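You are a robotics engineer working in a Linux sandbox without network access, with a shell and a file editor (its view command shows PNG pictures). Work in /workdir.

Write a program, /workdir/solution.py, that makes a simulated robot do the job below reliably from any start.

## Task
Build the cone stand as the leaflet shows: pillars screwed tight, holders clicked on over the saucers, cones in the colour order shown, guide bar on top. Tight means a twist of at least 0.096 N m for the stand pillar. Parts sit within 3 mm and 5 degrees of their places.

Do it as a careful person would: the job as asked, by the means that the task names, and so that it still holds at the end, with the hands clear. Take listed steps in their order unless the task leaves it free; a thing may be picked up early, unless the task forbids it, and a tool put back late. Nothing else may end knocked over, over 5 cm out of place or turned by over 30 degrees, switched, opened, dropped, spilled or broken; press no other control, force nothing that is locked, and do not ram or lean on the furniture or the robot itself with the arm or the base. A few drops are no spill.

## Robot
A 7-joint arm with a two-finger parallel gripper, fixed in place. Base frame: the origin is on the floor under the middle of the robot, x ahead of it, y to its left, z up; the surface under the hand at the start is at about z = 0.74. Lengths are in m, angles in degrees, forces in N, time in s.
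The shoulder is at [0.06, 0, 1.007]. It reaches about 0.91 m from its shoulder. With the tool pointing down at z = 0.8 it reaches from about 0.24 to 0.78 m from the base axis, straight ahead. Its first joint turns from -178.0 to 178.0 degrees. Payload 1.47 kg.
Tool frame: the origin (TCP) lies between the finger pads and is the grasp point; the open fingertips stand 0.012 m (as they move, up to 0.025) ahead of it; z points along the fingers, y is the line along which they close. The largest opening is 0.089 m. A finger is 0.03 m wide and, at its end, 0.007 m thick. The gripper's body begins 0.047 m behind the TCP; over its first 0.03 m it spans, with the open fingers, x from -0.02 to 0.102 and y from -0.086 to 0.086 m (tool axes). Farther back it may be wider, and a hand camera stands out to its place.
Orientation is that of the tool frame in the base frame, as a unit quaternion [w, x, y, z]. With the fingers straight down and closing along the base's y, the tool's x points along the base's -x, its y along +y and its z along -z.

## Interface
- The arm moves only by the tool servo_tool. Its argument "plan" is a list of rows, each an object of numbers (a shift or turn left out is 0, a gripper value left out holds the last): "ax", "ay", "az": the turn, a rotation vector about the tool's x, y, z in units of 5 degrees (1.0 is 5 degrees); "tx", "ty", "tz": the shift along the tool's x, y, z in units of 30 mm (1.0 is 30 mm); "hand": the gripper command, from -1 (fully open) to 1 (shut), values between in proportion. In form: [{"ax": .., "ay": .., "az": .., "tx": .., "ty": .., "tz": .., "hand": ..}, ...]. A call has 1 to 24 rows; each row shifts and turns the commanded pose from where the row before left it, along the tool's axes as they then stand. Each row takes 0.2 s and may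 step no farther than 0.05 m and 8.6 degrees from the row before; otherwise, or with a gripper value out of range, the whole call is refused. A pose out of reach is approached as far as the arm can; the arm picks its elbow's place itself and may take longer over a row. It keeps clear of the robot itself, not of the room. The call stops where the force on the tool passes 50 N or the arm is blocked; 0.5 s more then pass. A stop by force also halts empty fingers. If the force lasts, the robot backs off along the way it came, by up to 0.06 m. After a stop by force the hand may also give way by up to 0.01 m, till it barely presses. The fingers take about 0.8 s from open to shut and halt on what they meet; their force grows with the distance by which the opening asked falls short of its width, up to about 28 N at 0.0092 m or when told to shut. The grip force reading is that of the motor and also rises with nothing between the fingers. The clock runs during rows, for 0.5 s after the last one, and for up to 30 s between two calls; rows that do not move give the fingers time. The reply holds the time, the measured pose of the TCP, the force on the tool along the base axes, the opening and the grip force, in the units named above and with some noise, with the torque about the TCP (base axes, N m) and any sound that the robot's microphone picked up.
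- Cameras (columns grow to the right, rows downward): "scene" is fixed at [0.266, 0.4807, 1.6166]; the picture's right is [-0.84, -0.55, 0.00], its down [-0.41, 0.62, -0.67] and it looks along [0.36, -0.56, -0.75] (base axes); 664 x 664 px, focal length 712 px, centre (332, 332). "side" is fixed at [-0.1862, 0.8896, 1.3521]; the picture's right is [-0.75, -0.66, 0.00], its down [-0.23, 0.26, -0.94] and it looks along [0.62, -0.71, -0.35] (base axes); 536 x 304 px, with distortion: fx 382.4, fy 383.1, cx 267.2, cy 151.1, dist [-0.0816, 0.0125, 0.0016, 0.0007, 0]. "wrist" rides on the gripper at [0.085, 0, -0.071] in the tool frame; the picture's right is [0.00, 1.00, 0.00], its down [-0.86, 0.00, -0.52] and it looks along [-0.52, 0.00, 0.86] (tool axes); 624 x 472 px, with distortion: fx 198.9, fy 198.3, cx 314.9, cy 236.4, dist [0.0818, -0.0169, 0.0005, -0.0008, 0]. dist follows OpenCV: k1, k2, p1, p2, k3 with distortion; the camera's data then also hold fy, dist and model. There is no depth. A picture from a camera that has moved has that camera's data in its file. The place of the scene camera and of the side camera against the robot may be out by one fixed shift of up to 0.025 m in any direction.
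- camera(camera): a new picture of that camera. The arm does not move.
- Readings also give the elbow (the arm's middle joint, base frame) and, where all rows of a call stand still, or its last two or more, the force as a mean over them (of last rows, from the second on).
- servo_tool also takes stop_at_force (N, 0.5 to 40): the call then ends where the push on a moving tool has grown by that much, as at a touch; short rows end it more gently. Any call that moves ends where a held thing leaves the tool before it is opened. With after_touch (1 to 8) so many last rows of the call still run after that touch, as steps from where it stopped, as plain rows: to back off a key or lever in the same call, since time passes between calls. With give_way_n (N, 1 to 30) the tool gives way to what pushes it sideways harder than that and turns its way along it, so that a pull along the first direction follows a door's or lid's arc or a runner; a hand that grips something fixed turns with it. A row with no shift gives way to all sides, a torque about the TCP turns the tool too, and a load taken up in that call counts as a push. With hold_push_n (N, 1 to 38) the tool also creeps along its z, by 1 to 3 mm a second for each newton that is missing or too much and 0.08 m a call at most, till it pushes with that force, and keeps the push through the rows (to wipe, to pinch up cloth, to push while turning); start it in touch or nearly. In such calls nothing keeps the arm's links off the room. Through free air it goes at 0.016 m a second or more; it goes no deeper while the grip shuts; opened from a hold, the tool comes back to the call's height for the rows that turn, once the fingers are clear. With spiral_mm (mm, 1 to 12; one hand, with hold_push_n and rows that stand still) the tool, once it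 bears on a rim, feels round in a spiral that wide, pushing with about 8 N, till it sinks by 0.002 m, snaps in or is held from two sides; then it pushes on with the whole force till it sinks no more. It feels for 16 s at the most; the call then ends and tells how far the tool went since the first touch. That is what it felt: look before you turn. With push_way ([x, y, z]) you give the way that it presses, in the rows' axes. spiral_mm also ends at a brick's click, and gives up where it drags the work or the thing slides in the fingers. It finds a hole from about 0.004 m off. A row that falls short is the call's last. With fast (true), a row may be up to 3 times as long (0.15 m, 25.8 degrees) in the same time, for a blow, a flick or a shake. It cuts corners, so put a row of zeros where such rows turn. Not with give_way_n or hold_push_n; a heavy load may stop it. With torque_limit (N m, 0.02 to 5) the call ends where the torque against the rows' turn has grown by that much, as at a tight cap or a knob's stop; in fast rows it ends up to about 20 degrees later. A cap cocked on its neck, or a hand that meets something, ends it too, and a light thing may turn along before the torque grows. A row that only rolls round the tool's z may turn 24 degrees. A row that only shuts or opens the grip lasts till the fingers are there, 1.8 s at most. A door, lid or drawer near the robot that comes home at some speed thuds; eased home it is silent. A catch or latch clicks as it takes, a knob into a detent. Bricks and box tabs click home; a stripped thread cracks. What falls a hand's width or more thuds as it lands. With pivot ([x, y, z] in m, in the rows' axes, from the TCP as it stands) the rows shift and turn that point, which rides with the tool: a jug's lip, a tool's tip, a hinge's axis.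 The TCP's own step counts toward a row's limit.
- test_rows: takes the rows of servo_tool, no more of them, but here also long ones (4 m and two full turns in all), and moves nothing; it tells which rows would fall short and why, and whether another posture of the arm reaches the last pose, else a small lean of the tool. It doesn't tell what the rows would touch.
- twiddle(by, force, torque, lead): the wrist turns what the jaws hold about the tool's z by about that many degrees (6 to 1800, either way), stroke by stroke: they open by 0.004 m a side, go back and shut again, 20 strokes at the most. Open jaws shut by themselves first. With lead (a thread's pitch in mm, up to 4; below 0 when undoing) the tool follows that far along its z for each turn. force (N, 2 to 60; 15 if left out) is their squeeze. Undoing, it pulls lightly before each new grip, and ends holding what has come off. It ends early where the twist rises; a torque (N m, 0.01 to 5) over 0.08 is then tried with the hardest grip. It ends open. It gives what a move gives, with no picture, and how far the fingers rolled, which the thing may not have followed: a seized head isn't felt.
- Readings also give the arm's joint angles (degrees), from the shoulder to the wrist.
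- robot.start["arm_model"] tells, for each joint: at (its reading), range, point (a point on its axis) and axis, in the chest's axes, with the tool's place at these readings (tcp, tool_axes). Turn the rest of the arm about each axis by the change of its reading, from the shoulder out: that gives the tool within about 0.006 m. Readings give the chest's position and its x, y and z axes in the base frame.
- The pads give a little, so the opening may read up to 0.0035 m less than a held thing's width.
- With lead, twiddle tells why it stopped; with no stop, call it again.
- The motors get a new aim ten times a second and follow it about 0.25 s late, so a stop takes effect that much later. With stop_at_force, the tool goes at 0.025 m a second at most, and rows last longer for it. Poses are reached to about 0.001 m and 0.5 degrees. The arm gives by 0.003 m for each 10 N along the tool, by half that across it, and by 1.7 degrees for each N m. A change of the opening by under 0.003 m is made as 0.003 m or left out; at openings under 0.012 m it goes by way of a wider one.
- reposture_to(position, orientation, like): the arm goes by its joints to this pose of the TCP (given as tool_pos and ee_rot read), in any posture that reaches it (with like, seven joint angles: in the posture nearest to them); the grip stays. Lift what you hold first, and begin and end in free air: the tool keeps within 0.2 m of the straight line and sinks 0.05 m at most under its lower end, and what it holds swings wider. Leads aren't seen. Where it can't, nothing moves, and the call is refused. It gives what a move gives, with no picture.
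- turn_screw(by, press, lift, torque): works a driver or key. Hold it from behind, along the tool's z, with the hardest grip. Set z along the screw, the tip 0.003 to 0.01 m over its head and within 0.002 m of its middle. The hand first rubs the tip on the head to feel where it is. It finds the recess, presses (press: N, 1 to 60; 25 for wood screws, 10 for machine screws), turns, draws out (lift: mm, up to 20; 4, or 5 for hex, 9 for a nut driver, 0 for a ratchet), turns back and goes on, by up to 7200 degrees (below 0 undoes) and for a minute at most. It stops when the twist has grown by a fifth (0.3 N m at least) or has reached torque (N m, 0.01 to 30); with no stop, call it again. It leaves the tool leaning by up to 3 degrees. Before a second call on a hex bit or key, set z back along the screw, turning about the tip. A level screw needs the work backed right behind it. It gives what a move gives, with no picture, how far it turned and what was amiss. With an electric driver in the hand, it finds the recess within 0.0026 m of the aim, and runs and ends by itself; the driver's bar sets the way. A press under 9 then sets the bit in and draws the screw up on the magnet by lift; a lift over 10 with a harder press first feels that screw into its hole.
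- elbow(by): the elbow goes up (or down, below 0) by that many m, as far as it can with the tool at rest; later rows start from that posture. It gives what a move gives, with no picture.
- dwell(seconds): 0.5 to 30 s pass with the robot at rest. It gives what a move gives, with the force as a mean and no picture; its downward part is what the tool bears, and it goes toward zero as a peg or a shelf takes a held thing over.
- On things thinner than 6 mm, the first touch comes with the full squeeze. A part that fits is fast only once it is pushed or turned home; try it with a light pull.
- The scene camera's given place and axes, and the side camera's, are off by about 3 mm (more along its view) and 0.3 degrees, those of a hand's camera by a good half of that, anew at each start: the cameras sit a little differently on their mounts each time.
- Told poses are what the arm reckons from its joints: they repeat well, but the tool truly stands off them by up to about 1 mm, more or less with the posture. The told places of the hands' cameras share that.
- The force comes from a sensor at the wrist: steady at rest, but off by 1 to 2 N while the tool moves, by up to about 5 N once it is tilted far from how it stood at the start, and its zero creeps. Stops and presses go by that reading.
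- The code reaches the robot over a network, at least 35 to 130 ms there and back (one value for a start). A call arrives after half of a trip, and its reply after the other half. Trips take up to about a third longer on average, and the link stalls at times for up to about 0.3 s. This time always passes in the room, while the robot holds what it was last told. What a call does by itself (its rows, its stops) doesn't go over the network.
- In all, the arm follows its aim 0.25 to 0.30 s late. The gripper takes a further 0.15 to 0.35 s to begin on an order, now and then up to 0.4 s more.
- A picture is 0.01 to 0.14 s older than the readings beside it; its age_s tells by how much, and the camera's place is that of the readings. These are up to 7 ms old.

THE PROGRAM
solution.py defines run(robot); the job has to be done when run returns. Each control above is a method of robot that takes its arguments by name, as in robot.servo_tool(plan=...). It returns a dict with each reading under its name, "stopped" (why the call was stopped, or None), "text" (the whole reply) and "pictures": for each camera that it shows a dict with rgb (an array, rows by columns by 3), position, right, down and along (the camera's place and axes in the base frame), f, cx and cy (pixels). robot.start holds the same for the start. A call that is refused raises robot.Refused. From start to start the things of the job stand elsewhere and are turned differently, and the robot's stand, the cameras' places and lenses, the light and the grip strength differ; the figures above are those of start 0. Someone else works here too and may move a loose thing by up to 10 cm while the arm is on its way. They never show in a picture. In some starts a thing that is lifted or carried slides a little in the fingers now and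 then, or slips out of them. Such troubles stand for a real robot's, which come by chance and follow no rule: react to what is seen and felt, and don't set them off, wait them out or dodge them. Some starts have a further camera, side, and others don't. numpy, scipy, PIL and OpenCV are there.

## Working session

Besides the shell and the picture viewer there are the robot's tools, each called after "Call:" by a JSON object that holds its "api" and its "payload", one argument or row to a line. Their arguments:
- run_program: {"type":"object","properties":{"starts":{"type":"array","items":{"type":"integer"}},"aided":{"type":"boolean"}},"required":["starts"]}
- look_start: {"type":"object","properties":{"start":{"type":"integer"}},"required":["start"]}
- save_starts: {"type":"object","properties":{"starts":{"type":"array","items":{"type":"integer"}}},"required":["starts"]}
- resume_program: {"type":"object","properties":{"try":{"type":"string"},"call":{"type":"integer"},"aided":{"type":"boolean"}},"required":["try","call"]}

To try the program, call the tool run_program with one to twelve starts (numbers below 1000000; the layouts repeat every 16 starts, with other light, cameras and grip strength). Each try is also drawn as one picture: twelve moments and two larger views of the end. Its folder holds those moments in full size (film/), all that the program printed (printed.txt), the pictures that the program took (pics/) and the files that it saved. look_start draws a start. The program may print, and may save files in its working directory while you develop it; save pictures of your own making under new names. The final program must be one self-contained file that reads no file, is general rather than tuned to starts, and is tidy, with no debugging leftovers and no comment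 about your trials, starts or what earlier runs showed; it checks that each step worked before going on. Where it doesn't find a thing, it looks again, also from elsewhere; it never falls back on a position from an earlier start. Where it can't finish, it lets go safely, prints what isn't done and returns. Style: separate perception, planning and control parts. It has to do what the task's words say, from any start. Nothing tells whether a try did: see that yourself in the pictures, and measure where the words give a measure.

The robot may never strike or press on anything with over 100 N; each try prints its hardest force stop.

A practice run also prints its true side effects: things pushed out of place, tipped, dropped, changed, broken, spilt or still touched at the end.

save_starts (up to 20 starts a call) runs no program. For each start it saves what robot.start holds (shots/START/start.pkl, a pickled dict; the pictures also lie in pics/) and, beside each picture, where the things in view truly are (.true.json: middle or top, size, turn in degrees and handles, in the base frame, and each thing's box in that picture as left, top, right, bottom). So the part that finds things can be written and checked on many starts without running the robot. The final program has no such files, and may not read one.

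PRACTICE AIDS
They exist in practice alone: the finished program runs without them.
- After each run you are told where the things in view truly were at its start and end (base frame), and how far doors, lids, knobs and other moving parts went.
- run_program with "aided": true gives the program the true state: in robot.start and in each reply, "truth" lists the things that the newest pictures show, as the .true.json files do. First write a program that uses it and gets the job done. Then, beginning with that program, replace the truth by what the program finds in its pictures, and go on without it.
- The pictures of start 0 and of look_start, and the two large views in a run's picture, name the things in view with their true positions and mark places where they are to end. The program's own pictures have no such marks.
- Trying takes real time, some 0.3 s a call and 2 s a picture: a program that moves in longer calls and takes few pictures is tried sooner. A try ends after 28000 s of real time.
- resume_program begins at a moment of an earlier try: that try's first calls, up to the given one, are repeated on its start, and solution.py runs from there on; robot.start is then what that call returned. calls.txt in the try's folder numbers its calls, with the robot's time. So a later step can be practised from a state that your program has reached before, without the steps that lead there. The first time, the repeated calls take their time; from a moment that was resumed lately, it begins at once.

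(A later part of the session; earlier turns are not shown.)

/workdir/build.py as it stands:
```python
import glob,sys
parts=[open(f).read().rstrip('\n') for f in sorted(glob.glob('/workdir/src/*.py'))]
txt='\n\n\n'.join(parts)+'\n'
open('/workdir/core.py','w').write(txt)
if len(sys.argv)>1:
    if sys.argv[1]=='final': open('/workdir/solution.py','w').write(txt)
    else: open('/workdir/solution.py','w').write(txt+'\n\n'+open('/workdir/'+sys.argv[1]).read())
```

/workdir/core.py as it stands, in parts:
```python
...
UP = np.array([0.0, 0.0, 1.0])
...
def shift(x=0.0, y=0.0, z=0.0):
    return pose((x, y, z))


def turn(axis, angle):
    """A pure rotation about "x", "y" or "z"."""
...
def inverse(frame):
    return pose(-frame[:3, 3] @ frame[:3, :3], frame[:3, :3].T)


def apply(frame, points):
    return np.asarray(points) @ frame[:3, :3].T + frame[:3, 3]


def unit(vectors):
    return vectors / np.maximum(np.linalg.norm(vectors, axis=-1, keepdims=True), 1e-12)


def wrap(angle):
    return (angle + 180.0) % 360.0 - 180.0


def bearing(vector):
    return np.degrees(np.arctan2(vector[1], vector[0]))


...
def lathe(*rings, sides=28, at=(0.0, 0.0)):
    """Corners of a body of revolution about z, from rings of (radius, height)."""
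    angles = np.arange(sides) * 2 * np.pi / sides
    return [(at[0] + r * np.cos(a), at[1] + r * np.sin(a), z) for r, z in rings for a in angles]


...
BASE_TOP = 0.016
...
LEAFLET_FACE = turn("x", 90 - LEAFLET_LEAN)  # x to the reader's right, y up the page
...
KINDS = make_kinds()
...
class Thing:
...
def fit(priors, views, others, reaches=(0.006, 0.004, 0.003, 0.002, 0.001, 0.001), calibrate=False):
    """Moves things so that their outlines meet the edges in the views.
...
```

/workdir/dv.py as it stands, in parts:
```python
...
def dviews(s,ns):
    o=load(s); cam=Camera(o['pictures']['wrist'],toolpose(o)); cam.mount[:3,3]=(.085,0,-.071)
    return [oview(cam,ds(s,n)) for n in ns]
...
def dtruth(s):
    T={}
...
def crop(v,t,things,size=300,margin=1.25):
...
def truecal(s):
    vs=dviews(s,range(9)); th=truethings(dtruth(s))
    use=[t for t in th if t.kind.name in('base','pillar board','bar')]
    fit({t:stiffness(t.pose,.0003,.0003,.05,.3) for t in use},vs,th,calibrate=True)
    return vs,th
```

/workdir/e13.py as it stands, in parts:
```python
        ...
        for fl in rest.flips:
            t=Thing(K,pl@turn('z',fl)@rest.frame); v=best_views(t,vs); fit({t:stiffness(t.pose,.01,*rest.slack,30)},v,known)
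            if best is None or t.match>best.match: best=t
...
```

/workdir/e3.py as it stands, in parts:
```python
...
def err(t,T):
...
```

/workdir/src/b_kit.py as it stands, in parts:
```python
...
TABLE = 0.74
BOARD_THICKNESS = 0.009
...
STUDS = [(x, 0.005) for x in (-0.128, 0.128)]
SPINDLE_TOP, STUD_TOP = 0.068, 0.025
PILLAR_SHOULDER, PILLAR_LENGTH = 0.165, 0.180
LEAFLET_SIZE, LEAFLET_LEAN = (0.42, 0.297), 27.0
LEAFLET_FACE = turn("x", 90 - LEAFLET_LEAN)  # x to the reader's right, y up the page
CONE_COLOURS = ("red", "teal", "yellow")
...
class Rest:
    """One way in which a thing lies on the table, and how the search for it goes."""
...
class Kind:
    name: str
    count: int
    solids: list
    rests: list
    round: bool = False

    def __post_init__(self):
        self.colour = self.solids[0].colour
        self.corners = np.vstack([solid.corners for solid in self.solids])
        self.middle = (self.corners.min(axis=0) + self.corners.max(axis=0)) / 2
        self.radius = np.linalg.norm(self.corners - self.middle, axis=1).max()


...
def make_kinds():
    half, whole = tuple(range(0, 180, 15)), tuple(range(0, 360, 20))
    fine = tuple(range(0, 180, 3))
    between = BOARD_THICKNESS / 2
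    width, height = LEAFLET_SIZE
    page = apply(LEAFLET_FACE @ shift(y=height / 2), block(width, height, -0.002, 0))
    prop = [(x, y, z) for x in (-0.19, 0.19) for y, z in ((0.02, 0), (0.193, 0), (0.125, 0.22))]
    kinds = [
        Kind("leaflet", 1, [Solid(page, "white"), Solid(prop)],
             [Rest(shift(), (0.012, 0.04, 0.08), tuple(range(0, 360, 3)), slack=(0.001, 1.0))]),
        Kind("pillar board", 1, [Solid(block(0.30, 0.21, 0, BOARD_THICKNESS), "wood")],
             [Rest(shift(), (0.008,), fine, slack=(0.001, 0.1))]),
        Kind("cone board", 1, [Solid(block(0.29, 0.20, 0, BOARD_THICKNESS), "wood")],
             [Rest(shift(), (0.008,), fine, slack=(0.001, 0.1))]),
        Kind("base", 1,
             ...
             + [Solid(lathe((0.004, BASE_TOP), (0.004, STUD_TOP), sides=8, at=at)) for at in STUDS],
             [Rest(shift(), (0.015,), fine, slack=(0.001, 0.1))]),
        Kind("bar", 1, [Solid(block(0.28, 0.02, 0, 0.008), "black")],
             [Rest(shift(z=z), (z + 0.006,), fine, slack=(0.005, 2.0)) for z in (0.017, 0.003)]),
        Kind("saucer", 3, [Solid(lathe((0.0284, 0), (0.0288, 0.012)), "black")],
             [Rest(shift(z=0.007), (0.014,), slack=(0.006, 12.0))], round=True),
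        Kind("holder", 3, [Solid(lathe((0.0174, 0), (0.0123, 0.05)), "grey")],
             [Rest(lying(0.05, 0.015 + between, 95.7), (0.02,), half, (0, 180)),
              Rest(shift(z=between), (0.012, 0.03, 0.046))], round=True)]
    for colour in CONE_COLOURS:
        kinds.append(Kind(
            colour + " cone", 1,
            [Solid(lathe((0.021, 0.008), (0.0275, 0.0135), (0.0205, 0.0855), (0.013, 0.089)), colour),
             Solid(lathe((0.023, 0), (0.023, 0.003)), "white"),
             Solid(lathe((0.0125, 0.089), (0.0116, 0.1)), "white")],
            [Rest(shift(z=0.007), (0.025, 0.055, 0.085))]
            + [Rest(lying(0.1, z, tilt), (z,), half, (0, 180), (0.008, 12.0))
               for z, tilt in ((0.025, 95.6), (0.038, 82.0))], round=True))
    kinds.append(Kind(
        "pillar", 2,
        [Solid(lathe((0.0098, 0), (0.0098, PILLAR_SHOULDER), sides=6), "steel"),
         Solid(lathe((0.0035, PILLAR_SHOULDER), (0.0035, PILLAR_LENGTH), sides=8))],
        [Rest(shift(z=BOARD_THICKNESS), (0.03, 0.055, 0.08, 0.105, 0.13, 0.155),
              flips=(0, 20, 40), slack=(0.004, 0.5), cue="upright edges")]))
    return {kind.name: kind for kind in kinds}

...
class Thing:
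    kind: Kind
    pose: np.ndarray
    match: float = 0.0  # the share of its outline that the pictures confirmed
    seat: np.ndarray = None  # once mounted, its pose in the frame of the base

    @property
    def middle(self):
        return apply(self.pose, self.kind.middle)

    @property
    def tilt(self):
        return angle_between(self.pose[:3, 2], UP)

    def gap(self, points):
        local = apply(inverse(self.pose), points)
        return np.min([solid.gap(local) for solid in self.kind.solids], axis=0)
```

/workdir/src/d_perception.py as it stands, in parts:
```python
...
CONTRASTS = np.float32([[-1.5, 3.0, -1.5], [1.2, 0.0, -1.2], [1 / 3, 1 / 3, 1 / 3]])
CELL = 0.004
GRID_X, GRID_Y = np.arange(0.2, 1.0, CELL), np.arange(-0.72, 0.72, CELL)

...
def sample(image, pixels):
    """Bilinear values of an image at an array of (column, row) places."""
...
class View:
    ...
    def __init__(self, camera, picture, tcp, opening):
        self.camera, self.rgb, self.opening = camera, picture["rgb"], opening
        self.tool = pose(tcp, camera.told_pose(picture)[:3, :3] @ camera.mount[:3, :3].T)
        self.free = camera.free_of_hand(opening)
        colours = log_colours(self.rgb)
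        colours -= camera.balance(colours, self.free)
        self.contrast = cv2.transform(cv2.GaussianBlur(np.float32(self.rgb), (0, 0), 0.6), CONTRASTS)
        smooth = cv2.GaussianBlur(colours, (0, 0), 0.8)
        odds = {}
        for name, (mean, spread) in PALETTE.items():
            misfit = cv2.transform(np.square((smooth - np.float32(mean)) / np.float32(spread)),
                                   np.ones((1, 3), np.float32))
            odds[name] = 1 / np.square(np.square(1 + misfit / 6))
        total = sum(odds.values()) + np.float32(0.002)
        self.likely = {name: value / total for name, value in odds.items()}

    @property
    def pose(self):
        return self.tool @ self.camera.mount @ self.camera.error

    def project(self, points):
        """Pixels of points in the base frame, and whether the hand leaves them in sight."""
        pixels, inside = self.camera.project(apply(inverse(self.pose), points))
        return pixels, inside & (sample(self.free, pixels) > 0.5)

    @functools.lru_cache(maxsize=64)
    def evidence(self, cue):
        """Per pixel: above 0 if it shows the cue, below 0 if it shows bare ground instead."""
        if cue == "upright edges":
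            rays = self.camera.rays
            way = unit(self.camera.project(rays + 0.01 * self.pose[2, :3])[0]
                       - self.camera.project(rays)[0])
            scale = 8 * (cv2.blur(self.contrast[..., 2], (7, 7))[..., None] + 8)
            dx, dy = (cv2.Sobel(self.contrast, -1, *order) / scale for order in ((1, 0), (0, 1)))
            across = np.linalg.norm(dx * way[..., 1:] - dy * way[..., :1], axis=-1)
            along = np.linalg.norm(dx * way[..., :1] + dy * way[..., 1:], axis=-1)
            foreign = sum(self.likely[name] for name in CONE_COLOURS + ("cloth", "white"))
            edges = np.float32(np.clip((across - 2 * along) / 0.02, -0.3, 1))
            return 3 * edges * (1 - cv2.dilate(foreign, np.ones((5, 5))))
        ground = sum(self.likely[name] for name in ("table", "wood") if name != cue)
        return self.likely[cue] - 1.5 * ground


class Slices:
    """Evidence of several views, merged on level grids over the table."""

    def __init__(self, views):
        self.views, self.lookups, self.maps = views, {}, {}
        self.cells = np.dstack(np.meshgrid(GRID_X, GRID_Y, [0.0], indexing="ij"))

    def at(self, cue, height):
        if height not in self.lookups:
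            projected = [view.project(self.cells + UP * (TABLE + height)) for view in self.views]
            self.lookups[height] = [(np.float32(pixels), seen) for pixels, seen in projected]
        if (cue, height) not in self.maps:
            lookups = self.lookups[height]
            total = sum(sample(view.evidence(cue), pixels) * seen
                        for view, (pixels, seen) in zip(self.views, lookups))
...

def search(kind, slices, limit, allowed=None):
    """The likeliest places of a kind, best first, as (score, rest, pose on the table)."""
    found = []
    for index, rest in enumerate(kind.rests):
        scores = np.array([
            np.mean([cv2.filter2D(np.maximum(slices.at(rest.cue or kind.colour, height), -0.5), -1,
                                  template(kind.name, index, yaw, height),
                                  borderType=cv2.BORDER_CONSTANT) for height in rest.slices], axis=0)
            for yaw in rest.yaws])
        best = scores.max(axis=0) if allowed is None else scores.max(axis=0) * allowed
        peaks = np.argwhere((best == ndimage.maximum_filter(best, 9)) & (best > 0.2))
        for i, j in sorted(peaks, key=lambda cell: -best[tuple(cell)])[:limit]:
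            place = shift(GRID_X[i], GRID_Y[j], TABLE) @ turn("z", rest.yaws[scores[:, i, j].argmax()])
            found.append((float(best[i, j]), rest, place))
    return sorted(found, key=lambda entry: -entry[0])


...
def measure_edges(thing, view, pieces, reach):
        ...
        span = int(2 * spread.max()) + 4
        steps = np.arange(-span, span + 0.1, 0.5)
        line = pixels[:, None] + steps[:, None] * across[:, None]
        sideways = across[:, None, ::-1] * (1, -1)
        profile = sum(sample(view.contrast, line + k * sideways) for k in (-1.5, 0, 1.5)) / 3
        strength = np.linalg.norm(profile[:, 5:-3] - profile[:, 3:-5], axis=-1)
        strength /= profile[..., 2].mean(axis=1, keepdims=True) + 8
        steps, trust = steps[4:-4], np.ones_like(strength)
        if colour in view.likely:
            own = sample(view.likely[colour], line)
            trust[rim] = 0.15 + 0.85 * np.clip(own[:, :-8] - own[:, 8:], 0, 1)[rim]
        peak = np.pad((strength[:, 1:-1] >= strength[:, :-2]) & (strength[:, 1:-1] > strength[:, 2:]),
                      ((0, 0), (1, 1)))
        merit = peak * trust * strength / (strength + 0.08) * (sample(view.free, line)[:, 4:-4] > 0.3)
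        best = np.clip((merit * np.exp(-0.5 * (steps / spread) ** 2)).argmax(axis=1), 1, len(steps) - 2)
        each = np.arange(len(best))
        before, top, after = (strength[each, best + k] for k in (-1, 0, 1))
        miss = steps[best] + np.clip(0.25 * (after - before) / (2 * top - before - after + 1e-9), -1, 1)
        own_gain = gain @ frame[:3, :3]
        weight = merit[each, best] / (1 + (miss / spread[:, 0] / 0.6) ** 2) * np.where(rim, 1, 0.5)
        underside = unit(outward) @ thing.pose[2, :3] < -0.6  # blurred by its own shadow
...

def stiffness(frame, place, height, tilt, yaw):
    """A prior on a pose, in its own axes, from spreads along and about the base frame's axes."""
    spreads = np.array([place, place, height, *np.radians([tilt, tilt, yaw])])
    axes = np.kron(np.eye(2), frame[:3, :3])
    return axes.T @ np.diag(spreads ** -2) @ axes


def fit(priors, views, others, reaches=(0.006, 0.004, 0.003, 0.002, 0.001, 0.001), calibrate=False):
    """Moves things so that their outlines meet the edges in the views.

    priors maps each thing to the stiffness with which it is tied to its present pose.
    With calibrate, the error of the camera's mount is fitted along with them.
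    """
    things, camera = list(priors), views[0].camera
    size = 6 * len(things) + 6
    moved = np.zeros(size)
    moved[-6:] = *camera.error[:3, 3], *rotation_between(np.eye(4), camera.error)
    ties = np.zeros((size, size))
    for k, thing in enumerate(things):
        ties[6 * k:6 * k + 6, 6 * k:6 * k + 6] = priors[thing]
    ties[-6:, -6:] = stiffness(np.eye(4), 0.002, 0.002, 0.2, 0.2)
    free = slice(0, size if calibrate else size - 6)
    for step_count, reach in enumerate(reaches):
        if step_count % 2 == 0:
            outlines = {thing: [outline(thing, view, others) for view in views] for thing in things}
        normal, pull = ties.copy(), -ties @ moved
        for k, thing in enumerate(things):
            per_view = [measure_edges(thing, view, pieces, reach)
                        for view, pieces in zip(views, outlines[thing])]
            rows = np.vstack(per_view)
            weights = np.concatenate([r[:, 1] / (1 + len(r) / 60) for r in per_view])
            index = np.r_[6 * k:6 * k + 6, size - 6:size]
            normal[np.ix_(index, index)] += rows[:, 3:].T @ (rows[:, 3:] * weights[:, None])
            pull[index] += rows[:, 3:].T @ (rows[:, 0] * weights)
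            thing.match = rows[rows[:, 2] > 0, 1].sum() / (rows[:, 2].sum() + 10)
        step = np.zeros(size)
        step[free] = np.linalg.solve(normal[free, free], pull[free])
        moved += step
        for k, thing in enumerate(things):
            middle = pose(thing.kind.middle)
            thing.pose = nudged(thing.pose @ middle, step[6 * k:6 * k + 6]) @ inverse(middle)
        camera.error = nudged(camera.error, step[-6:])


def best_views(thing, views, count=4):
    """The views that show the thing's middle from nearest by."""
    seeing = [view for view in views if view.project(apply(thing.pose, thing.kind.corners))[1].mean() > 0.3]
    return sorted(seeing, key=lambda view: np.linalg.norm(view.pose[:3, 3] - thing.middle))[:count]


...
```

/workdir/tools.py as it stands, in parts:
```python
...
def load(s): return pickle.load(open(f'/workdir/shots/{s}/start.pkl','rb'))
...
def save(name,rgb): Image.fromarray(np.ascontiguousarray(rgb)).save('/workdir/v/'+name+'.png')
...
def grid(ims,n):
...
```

```bash
cd /workdir && sed -i 's/v=best_views(t,vs); fit/v=best_views(t,vs) or vs; fit/' e13.py && python e13.py
```

```text
0 sc0.63 m0.17 X | sc0.59 m0.14 X | sc0.56 m0.13 X | sc0.53 m0.18 X
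1 sc0.68 m0.20 X | sc0.53 m0.12 X | sc0.52 m0.14 X | sc0.48 m0.17 X
2 sc0.74 m0.09 X | sc0.67 m0.11 X | sc0.66 m0.40 X | sc0.59 m0.39 X
3 sc0.80 m0.14 X | sc0.79 m0.13 X | sc0.60 m0.13 X | sc0.56 m0.36 ok 0.1 0.5 y-1
4 sc0.72 m0.15 X | sc0.72 m0.11 X | sc0.67 m0.42 ok -0.4 0.1 y0 | sc0.61 m0.09 X
5 sc0.58 m0.15 X | sc0.55 m0.19 X | sc0.53 m0.12 X | sc0.52 m0.17 X
6 sc0.64 m0.22 X | sc0.57 m0.41 ok 0.1 0.0 y2 | sc0.57 m0.24 X | sc0.45 m0.24 ok 4.8 -8.6 y-2
7 sc0.75 m0.14 X | sc0.68 m0.18 X | sc0.60 m0.38 ok -1.0 -0.7 y1 | sc0.58 m0.18 X
8 sc0.73 m0.16 X | sc0.65 m0.37 X | sc0.65 m0.13 X | sc0.65 m0.18 X
9 sc0.72 m0.14 X | sc0.68 m0.11 X | sc0.67 m0.32 X | sc0.65 m0.16 X
10 sc0.71 m0.14 X | sc0.69 m0.43 ok -1.7 -1.3 y0 | sc0.62 m0.26 X | sc0.58 m0.16 X
11 sc0.60 m0.23 X | sc0.56 m0.15 X | sc0.50 m0.13 X | sc0.49 m0.13 X
12 sc0.74 m0.45 ok 0.6 -1.0 y1 | sc0.70 m0.15 X | sc0.63 m0.25 X | sc0.63 m0.17 X
13 sc0.58 m0.13 X | sc0.54 m0.13 X | sc0.51 m0.15 X | sc0.48 m0.18 X
14 sc0.75 m0.19 X | sc0.72 m0.38 X | sc0.69 m0.13 X | sc0.68 m0.18 X
15 sc0.70 m0.38 ok -0.4 -1.2 y2 | sc0.69 m0.16 X | sc0.46 m0.14 X | sc0.44 m0.15 X
```

View /workdir/v/a.png

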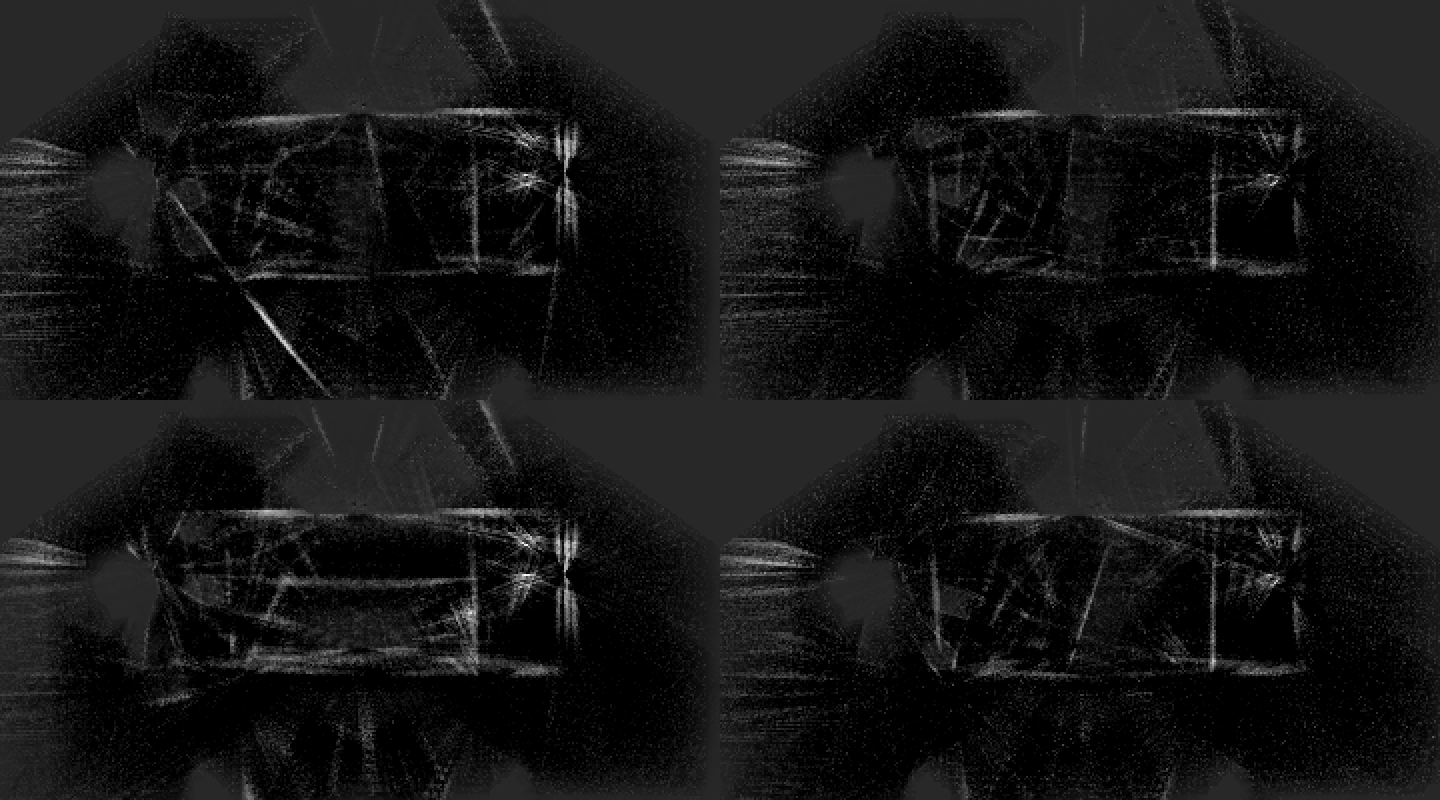

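```bash
cd /workdir && python - <<'EOF'
p='src/d_perception.py'; t=open(p).read()
a=t.index('        if cue == "upright edges":'); b=t.index('        ground = sum(self.likely[name] for name in ("table", "wood")')
t=t[:a]+'''        if cue == "upright edges":
            return self.between_upright_edges()
'''+t[b:]
t=t.replace('''        return self.likely[cue] - 1.5 * ground
''','''        return self.likely[cue] - 1.5 * ground

    def between_upright_edges(self):
        """Evidence for a shiny post, which has no colour of its own: edges on both sides."""
        rays, project = self.camera.rays, self.camera.project
        pixels = project(rays)[0]
        way = np.float32(unit(project(rays + 0.01 * self.pose[2, :3])[0] - pixels))
        side = way[..., ::-1] * np.float32((1, -1))
        streaks = sum(sample(self.contrast, pixels + k * way) for k in range(-6, 7, 2)) / 7
        across, along = (np.linalg.norm(sample(image, pixels + step) - sample(image, pixels - step), axis=-1)
                         for image, step in ((streaks, side), (cv2.blur(self.contrast, (3, 3)), way)))
        edges = np.clip((across - 1.5 * along) / (streaks[..., 2] + 8) / 0.05 - 0.4, 0, 1)
        left, right = (np.max([sample(edges, pixels + sign * k * side) for k in range(0, 15, 2)], axis=0)
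                       for sign in (-1, 1))
        foreign = sum(self.likely[name] for name in CONE_COLOURS + ("cloth", "white", "black"))
        return 1.5 * np.minimum(left, right) * (1 - foreign) - 0.3
''')
open(p,'w').write(t)
EOF
time python e13.py
```

```text
0 sc0.36 m0.16 X | sc0.29 m0.39 ok 0.5 1.1 y0 | sc0.28 m0.15 X | sc0.28 m0.14 X
1 sc0.25 m0.23 ok 0.2 6.1 y-11 | sc0.24 m0.15 X | sc0.23 m0.17 X | sc0.23 m0.16 X
2 sc0.47 m0.37 X | sc0.41 m0.33 ok 1.1 0.2 y0 | sc0.39 m0.37 ok 2.0 0.5 y0 | sc0.36 m0.37 X
3 sc0.45 m0.39 ok -0.3 -0.1 y-0 | sc0.44 m0.36 ok 0.1 0.5 y-1 | sc0.35 m0.13 X | sc0.34 m0.13 X
4 sc0.52 m0.42 ok -0.4 0.1 y0 | sc0.47 m0.40 ok -0.6 -0.7 y0 | sc0.40 m0.11 X | sc0.31 m0.22 X
5 sc0.37 m0.41 ok 1.5 0.6 y7 | sc0.29 m0.17 X | sc0.23 m0.19 X | sc0.22 m0.30 ok 2.9 1.6 y1
6 sc0.48 m0.41 ok 0.1 0.1 y2 | sc0.38 m0.45 ok -0.0 0.1 y2 | sc0.37 m0.21 X | sc0.28 m0.16 X
7 sc0.49 m0.37 ok -0.7 -0.7 y0 | sc0.48 m0.38 ok -0.7 0.5 y5 | sc0.38 m0.18 X | sc0.31 m0.14 X
8 sc0.47 m0.38 X | sc0.47 m0.40 ok 1.8 1.1 y0 | sc0.44 m0.41 ok 0.2 0.0 y-1 | sc0.32 m0.37 X
9 sc0.46 m0.33 ok 0.3 1.0 y-3 | sc0.45 m0.36 X | sc0.35 m0.31 ok 0.9 0.9 y-1 | sc0.34 m0.34 X
10 sc0.61 m0.43 ok -1.0 0.6 y1 | sc0.53 m0.46 ok -1.2 0.7 y1 | sc0.29 m0.13 X | sc0.28 m0.14 X
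11 sc0.52 m0.46 ok 0.1 0.1 y-3 | sc0.44 m0.22 X | sc0.41 m0.31 ok -0.2 -0.1 y-1 | sc0.37 m0.18 X
12 sc0.59 m0.45 ok 0.6 -1.0 y1 | sc0.45 m0.46 ok 0.7 -0.6 y1 | sc0.36 m0.13 X | sc0.28 m0.18 X
13 sc0.38 m0.38 ok -0.0 1.0 y0 | sc0.25 m0.20 X | sc0.23 m0.19 X | sc0.22 m0.14 X
14 sc0.44 m0.37 X | sc0.41 m0.38 ok 0.4 0.6 y-3 | sc0.40 m0.34 ok -0.0 0.7 y0 | sc0.31 m0.38 X
15 sc0.55 m0.38 ok -0.4 -1.1 y2 | sc0.42 m0.40 ok -0.7 -0.2 y2 | sc0.27 m0.16 X | sc0.22 m0.16 X
real	0m20.275s
user	0m21.251s
sys	0m1.613s
```

```bash
cd /workdir && cat > e14.py <<'EOF'
from dv import *
CAL=pickle.load(open('v/cal.pkl','rb')); ims=[]
s=12; vs=dviews(s,range(9)); vs[0].camera.error=CAL[s]
W,_=pickle.load(open(f'v/w{s}.pkl','rb')); known=[Thing(KINDS[k],P) for k,P,m in W if k!='pillar']
for t in known[:5]:
    if t.kind.name!='leaflet': fit({t:stiffness(t.pose,.005,.001,.1,3)},vs,known)
L=known[0]; fit({L:stiffness(L.pose,.01,.001,5,3)},vs,known); print(L.pose.round(3),L.tilt,L.match)
def rect(v,F,x0,x1,y0,y1,res):
    X,Y=np.meshgrid(np.arange(x0,x1,res),np.arange(y1,y0,-res)); im=cv2.remap(v.rgb,np.float32(v.project(apply(F,np.dstack([X,Y,0*X])))[0]),None,cv2.INTER_CUBIC)
    for x in np.arange(-.2,.21,.05):
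        for y in np.arange(-.1,.3,.05): cv2.circle(im,(int((x-x0)/res),int((y1-y)/res)),2,(255,0,255),-1)
    return im
ims.append(rect(vs[4],L.pose@LEAFLET_FACE,-.22,.22,-.01,.16,.0005))
B=known[3]; ims.append(rect(vs[7],B.pose@shift(z=BASE_TOP),-.16,.16,-.06,.06,.00036))
s=3; o=pickle.load(open('runs/008_start3/p00.pkl','rb'))
ims.append(rect(vs[5],known[1].pose@shift(z=.017),-.17,.17,-.11,.11,.0006)); ims.append(rect(vs[7],known[1].pose@shift(z=.013),-.17,.17,-.11,.11,.0006)); print(known[1].pose.round(3))
save('a',grid(ims,2))
EOF
python e14.py
```

```text
[[ 0.002  0.999  0.043  0.767]
 [-1.     0.002  0.001  0.06 ]
 [ 0.001 -0.043  0.999  0.745]
 [ 0.     0.     0.     1.   ]] 2.4406237119541343 0.5627750347810923
[[ 1.     0.    -0.001  0.617]
 [-0.     1.    -0.001 -0.231]
 [ 0.001  0.001  1.     0.741]
 [ 0.     0.     0.     1.   ]]
```

View /workdir/v/a.png

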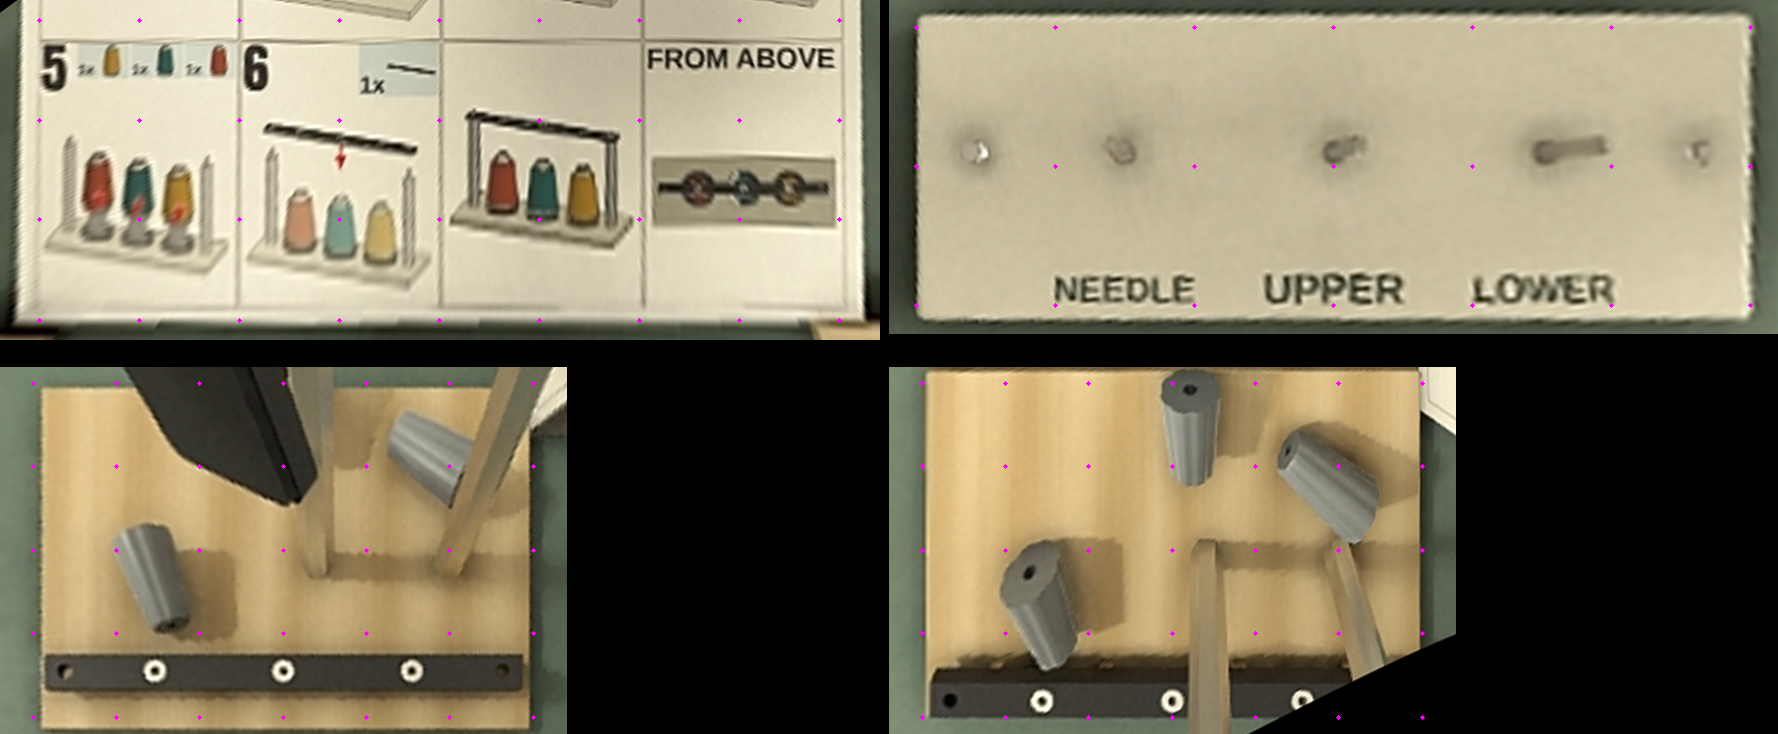

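```bash
cd /workdir && ls runs/017_start12 runs/017_start12/pics | head -24 | tr '\n' ' '; df -h . | tail -1; python - <<'EOF'
p='src/b_kit.py'; t=open(p).read()
t=t.replace("(0.42, 0.297), 27.0","(0.42, 0.297), 29.5").replace('LEAFLET_FACE = turn("x", 90 - LEAFLET_LEAN)','LEAFLET_FACE = shift(z=0.004) @ turn("x", 90 - LEAFLET_LEAN)')
t=t.replace("SPINDLE_TOP, STUD_TOP =","PEGS = [(0.02, -0.005), (0.10, -0.005)]  # on the pillar board\nSPINDLE_TOP, STUD_TOP =")
t=t.replace("(0.125, 0.22))]","(0.135, 0.22))]")
t=t.replace("""    round: bool = False

""","""    round: bool = False
    level_tilts: tuple = (0.0,)  # the tilts at which it rests on a level surface

""")
t=t.replace("""Rest(shift(z=between), (0.012, 0.03, 0.046))], round=True)]""","""Rest(shift(z=between), (0.012, 0.03, 0.046))], True, (0.0, 95.8))]""")
t=t.replace("""((0.025, 95.6), (0.038, 82.0))], round=True))""","""((0.025, 95.6), (0.038, 82.0))], True, (0.0, 95.6)))""")
t=t.replace("""    seat: np.ndarray = None""","""    slack: tuple = (0.002, 3.0)  # how unsure its height and its tilt are
    seat: np.ndarray = None""")
open(p,'w').write(t)

p='src/d_perception.py'; t=open(p).read()
t=t.replace("""        self.likely = {name: value / total for name, value in odds.items()}
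""","""        self.likely = {name: value / total for name, value in odds.items()}
        self.likely["steel"] = 1 - sum(self.likely[name] for name in CONE_COLOURS + ("cloth", "black"))
        self.cues = {}
""")
t=t.replace("""    @functools.lru_cache(maxsize=64)
    def evidence(self, cue):
        \"\"\"Per pixel: above 0 if it shows the cue, below 0 if it shows bare ground instead.\"\"\"
        if cue == "upright edges":
            return self.between_upright_edges()
        ground = sum(self.likely[name] for name in ("table", "wood") if name != cue)
        return self.likely[cue] - 1.5 * ground
""","""    def evidence(self, cue):
        \"\"\"Per pixel: above 0 if it shows the cue, below 0 if it shows bare ground instead.\"\"\"
        if cue not in self.cues and cue == "upright edges":
            self.cues[cue] = self.between_upright_edges()
        elif cue not in self.cues:
            ground = sum(self.likely[name] for name in ("table", "wood") if name != cue)
            self.cues[cue] = self.likely[cue] - 1.5 * ground
        return self.cues[cue]
""")
t=t.replace("""        foreign = sum(self.likely[name] for name in CONE_COLOURS + ("cloth", "white", "black"))
        return 1.5 * np.minimum(left, right) * (1 - foreign) - 0.3""","""        return 1.5 * np.minimum(left, right) * (self.likely["steel"] - self.likely["white"]) - 0.3""")
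t=t.replace("""        if colour in view.likely:
            own = sample(view.likely[colour], line)
            trust[rim] = 0.15 + 0.85 * np.clip(own[:, :-8] - own[:, 8:], 0, 1)[rim]
""","""        own = sample(view.likely[colour], line)
        border = own[:, :-8] - (0 if colour == "steel" else own[:, 8:])
        trust[rim] = 0.15 + 0.85 * np.clip(border, 0, 1)[rim]
""")
t=t.replace("def search(kind, slices, limit, allowed=None):","def search(kind, slices, limit):").replace("scores.max(axis=0) if allowed is None else scores.max(axis=0) * allowed","scores.max(axis=0)")
t=t.replace("""    \"\"\"The likeliest places of a kind, best first, as (score, rest, pose on the table).\"\"\"""","""    \"\"\"The likeliest places of a kind, as (rest, pose on the table).\"\"\"""")
t=t.replace("""            found.append((float(best[i, j]), rest, place))
    return sorted(found, key=lambda entry: -entry[0])""","""            found.append((rest, place))
    return found""")
a=t.index("def stiffness("); b=t.index("def fit(")
t=t[:a]+'''def stiffness(frame, places, angles, axes=np.eye(4)):
    """A prior on a pose, in its own axes, from its spreads along and about the given axes."""
    spreads = np.r_[places, np.radians(angles)]
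    change = np.kron(np.eye(2), axes[:3, :3].T @ frame[:3, :3])
    return change.T @ np.diag(spreads ** -2) @ change


def resting_stiffness(thing, place=0.008, yaw=20.0):
    height, tilt = thing.slack
    return stiffness(thing.pose, (place, place, height), (tilt, tilt, yaw))


def confirmed_share(rows, frame):
    """The share of a rim that meets edges, on the side where that is least."""
    rows = rows[rows[:, 2] > 0]
    overall = rows[:, 1].sum() / (rows[:, 2].sum() + 10)
    facing = unit(rows[:, 3:6] @ frame[:2, :3].T)
    sides = np.maximum(facing @ np.transpose(lathe((1, 0), sides=8))[:2], 0) ** 4
    weakest = ((rows[:, 1] @ sides + 3 * overall) / (rows[:, 2] @ sides + 3)).min()
    return np.sqrt(overall * weakest)


'''+t[b:]
t=t.replace("stiffness(np.eye(4), 0.002, 0.002, 0.2, 0.2)","stiffness(np.eye(4), [0.003] * 3, [0.2] * 3)")
t=t.replace("thing.match = rows[rows[:, 2] > 0, 1].sum() / (rows[:, 2].sum() + 10)","thing.match = confirmed_share(rows, thing.pose)")
a=t.index("def best_views(")
t=t[:a]+'''def in_sight(thing, view):
    return view.project(apply(thing.pose, thing.kind.solids[0].edge_points))[1].mean()


def best_views(thing, views, count=4):
    """The views that show the thing from nearest by."""
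    seeing = [view for view in views if in_sight(thing, view) > 0.3]
    return sorted(seeing, key=lambda view: np.linalg.norm(view.pose[:3, 3] - thing.middle))[:count]


def clashes(thing, others):
    """Whether the thing would take up the same room as one of the others."""
    middle = thing.kind.solids[0].corners.mean(axis=0)
    core = apply(thing.pose, np.vstack([middle, (thing.kind.solids[0].corners + middle) / 2]))
    return any(other.gap(core).min() < -0.002 for other in others
               if other is not thing and (other.kind.colour != "wood" or thing.kind.colour == "wood"))


def level_under(point, things):
    """The height of the table, or of a board, under a point."""
    spot = np.array([[point[0], point[1], TABLE + BOARD_THICKNESS / 2]])
    boarded = any(thing.gap(spot)[0] < 0 for thing in things if thing.kind.colour == "wood")
    return TABLE + BOARD_THICKNESS * boarded


def laid_flat(thing, level):
    """The pose nearest to the thing's in which it rests on a level surface."""
    tilt = min(thing.kind.level_tilts, key=lambda tilt: abs(tilt - thing.tilt))
    hinge = unit(np.cross(UP, thing.pose[:3, 2])) * np.radians(tilt - thing.tilt)
    frame = pose(thing.middle, cv2.Rodrigues(hinge)[0] @ thing.pose[:3, :3]) @ pose(-thing.kind.middle)
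    return shift(z=level - apply(frame, thing.kind.corners)[:, 2].min()) @ frame


def settle(thing, views, others):
    """Takes the thing to lie flat on what is under it, unless the views speak against that."""
    others = [other for other in others if other is not thing]
    level = level_under(thing.middle, others) if thing.kind.loose else TABLE
    flat = Thing(thing.kind, laid_flat(thing, level), slack=FLAT)
    if abs(flat.middle[2] - thing.middle[2]) < 0.006:
        fit({flat: resting_stiffness(flat)}, views, others, reaches=(0.003, 0.002, 0.001, 0.001))
        if flat.match > 0.9 * thing.match or not thing.kind.loose:
            thing.pose, thing.match, thing.slack = flat.pose, flat.match, flat.slack


def find(kind, count, slices, known):
    """Up to count things of a kind, apart from the known things."""
    seeds = search(kind, slices, 2 * count + 1)
    if kind.name == "pillar":
        seeds += [(kind.rests[0], board.pose @ turn("z", yaw) @ shift(*peg))
                  for board in known if board.kind.colour == "wood" for yaw in (0, 180) for peg in PEGS]
    trials = []
    for rest, place in seeds:
        for flip in rest.flips:
            thing = Thing(kind, place @ turn("z", flip) @ rest.frame, slack=rest.slack)
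            views = best_views(thing, slices.views)
            if views and not clashes(thing, known):
                fit({thing: resting_stiffness(thing)}, views, known)
                trials.append((thing, views))
    found = []
    for thing, views in sorted(trials, key=lambda trial: -trial[0].match):
        if len(found) < count and thing.match > LEAST_MATCH and not clashes(thing, known + found):
            settle(thing, views, known)
            found.append(thing)
    return found


def lettering_in_front(base, views):
    """Whether the base's lettering lies along its frame's -y edge rather than along its +y edge."""
    strip = np.dstack(np.meshgrid(np.arange(-0.1, 0.1, 0.001), np.arange(0.041, 0.048, 0.001), [BASE_TOP]))
    ink = []
    for side in (-1, 1):
        wiggles = []
        for view in best_views(base, views):
            pixels, seen = view.project(apply(base.pose, strip * (1, side, 1)))
            shades = np.log(sample(view.contrast[..., 2], pixels) + 4)
            wiggles.append(np.abs(shades[:, 2:] - shades[:, :-2])[seen[:, 2:] & seen[:, :-2]])
        ink.append(np.median(np.concatenate(wiggles)))
    return ink[0] > ink[1]


def read_colour_order(leaflet, views):
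    """The cones' colours from left to right in the leaflet's drawing of the finished stand."""
    panel = np.dstack(np.meshgrid(np.arange(0.005, 0.097, 0.001), np.arange(0.04, 0.095, 0.001), [0.0]))
    amounts = np.zeros((len(CONE_COLOURS),) + panel.shape[:2])
    for view in views:
        pixels, seen = view.project(apply(leaflet.pose @ LEAFLET_FACE, panel))
        if seen.all():
            amounts += [sample(view.likely[colour], pixels) for colour in CONE_COLOURS]
    columns = ndimage.gaussian_filter1d(amounts.sum(axis=1), 4, axis=1)
    places = columns.argmax(axis=1)
    if columns.max(axis=1).min() < 3 or np.diff(np.sort(places)).min() < 10:
        return None
    return [CONE_COLOURS[k] for k in np.argsort(places)]


class Scene:
    """What is known of the things on the table and in the hand."""

    def __init__(self):
        self.things = []
        self.held, self.in_tool = None, None
        self.bare_table = self.cloth_height = np.zeros((len(GRID_X), len(GRID_Y)))

    def one(self, name):
        return next((thing for thing in self.things if thing.kind.name == name), None)

    def loose(self, name):
        return [thing for thing in self.things if thing.kind.name == name and thing.seat is None]

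    def mounted(self, name=None):
        return [thing for thing in self.things
                if thing.seat is not None and name in (None, thing.kind.name)]

    def missing(self):
        return [kind.name for kind in KINDS.values()
                if sum(thing.kind is kind for thing in self.things) < kind.count]

    def take_stock(self, views):
        """Finds anew every thing that is neither mounted nor held."""
        slices, known = Slices(views), []
        kept = self.mounted() + [self.held] * (self.held is not None)
        for kind in KINDS.values():
            count = kind.count - sum(thing.kind is kind for thing in kept)
            found = find(kind, count, slices, known) if count else []
            before = self.one(kind.name)
            if not kind.loose and before and found:
                if before.pose[:3, 0] @ found[0].pose[:3, 0] < 0 and kind.name == "base":
                    found[0].pose = found[0].pose @ turn("z", 180)
                before.pose = found[0].pose
            elif kind.name == "base" and found and not lettering_in_front(found[0], views):
                found[0].pose = found[0].pose @ turn("z", 180)
            known += [before] if before and not kind.loose else found
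            if kind.name == "base":
                self.follow_base()
                known += self.mounted()
        self.things = known + [self.held] * (self.held is not None)
        self.bare_table = slices.at("table", 0.0) > 0.3
        self.cloth_height = np.max([height * (slices.at("cloth", height) > 0.5)
                                    for height in (0.012, 0.026, 0.04, 0.055)], axis=0)

    def calibrate(self, views):
        """Fits the camera's mount on the large flat things, seen from several headings."""
        plates = [thing for thing in self.things if not thing.kind.loose and thing.kind.name != "leaflet"]
        for _ in range(2):
            for thing in plates:
                thing.pose = laid_flat(thing, TABLE)
            fit({thing: resting_stiffness(thing) for thing in plates}, views, self.things, calibrate=True)

    def follow_base(self):
        for thing in self.mounted():
            thing.pose = self.one("base").pose @ thing.seat

    def track(self, thing, views):
        """Refines a resting thing's pose from fresh views; False if it is not seen there."""
        before = thing.pose
        fit({thing: resting_stiffness(thing, 0.005, 10.0)}, views, self.things)
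        if thing.match < LEAST_MATCH:
            thing.pose = before
        self.follow_base()
        return thing.pose is not before

    def track_held(self, view):
        """Refines the held thing's pose in the tool: it can slide and swing between the pads."""
        held = self.held
        held.pose = view.tool @ self.in_tool
        prior = stiffness(held.pose, (0.003, 0.0003, 0.004), (0.5, 6.0, 0.5), view.tool)
        fit({held: prior}, [view], self.things)
        if held.match >= LEAST_MATCH:
            self.in_tool = inverse(view.tool) @ held.pose
        held.pose = view.tool @ self.in_tool
        return held.match >= LEAST_MATCH
'''
t=t.replace("CELL = 0.004\n","LEAST_MATCH = 0.16\nFLAT = (0.0003, 0.1)  # slack of a thing that rests on a level surface\nCELL = 0.004\n")
open(p,'w').write(t)
p='src/b_kit.py'; t=open(p).read()
t=t.replace("""        self.colour = self.solids[0].colour
""","""        self.colour = self.solids[0].colour
        self.loose = self.colour not in ("white", "wood")  # a part that goes onto the base
""")
open(p,'w').write(t)
p='dv.py'; t=open(p).read()
t=t.replace("stiffness(t.pose,.0003,.0003,.05,.3)","stiffness(t.pose,[.0003]*3,(.05,.05,.3))").replace("; cam.mount[:3,3]=(.085,0,-.071)","")
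open(p,'w').write(t)
EOF
cat > e8.py <<'EOF'
from dv import *
import e3
for s in map(int,sys.argv[1:]):
    vs=dviews(s,range(9)); T=dtruth(s); t0=time.time(); sc=Scene(); sc.take_stock(vs[:6]); sc.calibrate(vs); sc.take_stock(vs)
    e,b=e3.err(sc.one('base'),T)
    print('S',s,'%.0fs'%(time.time()-t0),sc.missing(),'base',e.round(1),'yaw %.1f'%wrap(bearing(sc.one('base').pose[:,0])-b['yaw']),''.join(c[0] for c in read_colour_order(sc.one('leaflet'),vs) or '?'),'minmatch',' '.join('%s%.2f'%(k[:3],min(t.match for t in sc.things if k in t.kind.name)) for k in('leaf','board','bar','saucer','holder',' cone','pillar')))
    for t in sc.things[1:]:
        e,b=e3.err(t,T)
        if np.abs(e[:2]).max()>2.2 or (abs(e[2])>2.2 and 'board' not in t.kind.name) or abs(t.tilt-b['tilt'])>4.5 or t.match<.2: print('   ',t.kind.name,e.round(1),'m%.2f tilt %.0f/%d'%(t.match,t.tilt,b['tilt']))
    pickle.dump(([(t.kind.name,t.pose,t.slack) for t in sc.things],sc.bare_table,sc.cloth_height),open(f'v/s{s}.pkl','wb'))
EOF
export OMP_NUM_THREADS=1; python e8.py 0 1 2 3 4 5 6 7 > a.log 2>&1 & sleep 1; python e8.py 8 9 10 11 12 13 14 15 > b.log 2>&1; wait; cat a.log b.log
```

```text
runs/017_start12: calls.txt film film.png p00.pkl p01.pkl p02.pkl p03.pkl p04.pkl p05.pkl p06.pkl p07.pkl p08.pkl p09.pkl pics printed.txt solution.py  runs/017_start12/pics: 000_scene.json 000_scene.png 000_side.json 000_side.png 000_wrist.json /dev/vda        252G  2.0G   80G   3% /
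S 0 15s [] base [ 0.   0.  -0.1] yaw -0.2 rty minmatch lea0.33 boa0.22 bar0.40 sau0.26 hol0.24  co0.25 pil0.28
S 1 15s ['teal cone'] base [-0.2  0.7 -0.1] yaw -0.0 rty minmatch lea0.44 boa0.30 bar0.36 sau0.32 hol0.25  co0.30 pil0.25
S 2 14s [] base [ 1.4  0.7 -0.1] yaw -0.3 rty minmatch lea0.49 boa0.39 bar0.47 sau0.46 hol0.28  co0.29 pil0.32
S 3 15s [] base [-0.4 -0.2 -0.2] yaw 0.1 rty minmatch lea0.45 boa0.42 bar0.45 sau0.59 hol0.32  co0.29 pil0.23
S 4 14s [] base [-0.7 -0.1 -0.2] yaw 0.5 rty minmatch lea0.25 boa0.42 bar0.43 sau0.38 hol0.30  co0.25 pil0.28
    saucer [ 0.   1.3 -1.8] m0.38 tilt 11/16
S 5 13s [] base [ 0.6 -0.5 -0.3] yaw -0.3 rty minmatch lea0.43 boa0.40 bar0.41 sau0.36 hol0.31  co0.32 pil0.34
    saucer [-0.2  1.6 -8. ] m0.36 tilt 0/16
S 6 13s [] base [ 0.2 -0.4 -0.3] yaw -0.2 rty minmatch lea0.41 boa0.41 bar0.43 sau0.49 hol0.27  co0.21 pil0.26
S 7 14s [] base [-0.2 -1.3 -0.1] yaw 0.2 rty minmatch lea0.28 boa0.33 bar0.37 sau0.40 hol0.23  co0.23 pil0.25
    yellow cone [-0.6 -0.7  2.2] m0.26 tilt 81/76
S 8 15s ['teal cone'] base [ 0.2  0.  -0.3] yaw -0.2 rty minmatch lea0.51 boa0.41 bar0.43 sau0.42 hol0.30  co0.37 pil0.34
S 9 15s [] base [ 0.4  1.2 -0.1] yaw -0.5 rty minmatch lea0.42 boa0.39 bar0.41 sau0.41 hol0.26  co0.23 pil0.25
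    red cone [0.  0.7 2.2] m0.47 tilt 0/0
    pillar [ -7.4 -88.3   0. ] m0.25 tilt 0/0
S 10 14s [] base [-0.7  0.6 -0.2] yaw -0.0 rty minmatch lea0.37 boa0.48 bar0.46 sau0.46 hol0.28  co0.34 pil0.30
S 11 14s [] base [-0.3 -0.3 -0.3] yaw 0.1 rty minmatch lea0.29 boa0.44 bar0.46 sau0.51 hol0.30  co0.34 pil0.29
S 12 14s [] base [ 0.7 -0.6 -0.3] yaw 0.2 rty minmatch lea0.43 boa0.49 bar0.49 sau0.46 hol0.32  co0.39 pil0.36
S 13 13s [] base [-0.6  1.  -0.2] yaw -0.1 rty minmatch lea0.49 boa0.38 bar0.33 sau0.33 hol0.30  co0.29 pil0.26
    saucer [ 0.5  1.2 -3.5] m0.48 tilt 13/0
    saucer [-0.1  0.4 -2.4] m0.33 tilt 2/0
S 14 14s [] base [-0.1 -0.3 -0.3] yaw 0.2 rty minmatch lea0.41 boa0.44 bar0.44 sau0.47 hol0.25  co0.33 pil0.34
S 15 14s [] base [-0.5 -0.9 -0.1] yaw 0.2 rty minmatch lea0.44 boa0.35 bar0.39 sau0.42 hol0.26  co0.21 pil0.28
    yellow cone [ 0.9  2.  -4.1] m0.21 tilt 96/89
```

```bash
cd /workdir && cat > e15.py <<'EOF'
from dv import *
import e3
ims=[]
for s,nm in ((1,'teal cone'),(8,'teal cone'),(15,'yellow cone')):
    vs=dviews(s,range(9)); T=dtruth(s); sc=Scene(); sc.take_stock(vs[:6]); sc.calibrate(vs); sl=Slices(vs); K=KINDS[nm]; known=[t for t in sc.things if t.kind is not K]; R=[]
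    for rest,pl in search(K,sl,3):
        for fl in rest.flips:
            t=Thing(K,pl@turn('z',fl)@rest.frame,slack=rest.slack); v=best_views(t,vs); fit({t:resting_stiffness(t)},v,known); R.append((t.match,t,v)); print(s,round(t.match,2),e3.err(t,T)[0].round(0),round(t.tilt),len(v))
    m,t,v=max(R,key=lambda r:r[0]); ims+=([crop(x,t,known,330,1.4) for x in v]*4)[:4]
save('a',grid(ims,4))
EOF
python e15.py
```

```text
1 0.14 [-2.  1. -2.] 100 4
1 0.07 [-1.  2. -0.] 91 4
1 0.11 [-0. -1.  3.] 91 4
1 0.06 [ 6. -5.  9.] 76 4
8 0.14 [-1.  3. -2.] 100 4
8 0.08 [-1.  3.  2.] 93 4
8 0.06 [ 3. -4.  4.] 89 4
8 0.06 [ 5. -7.  5.] 75 4
15 0.11 [  0. -16.  26.] 1 3
15 0.24 [ 1.  1. -1.] 93 4
15 0.07 [ 1. -3. -2.] 88 4
15 0.18 [ 0. -1.  3.] 90 4
15 0.07 [ 1. -6.  3.] 78 4
```

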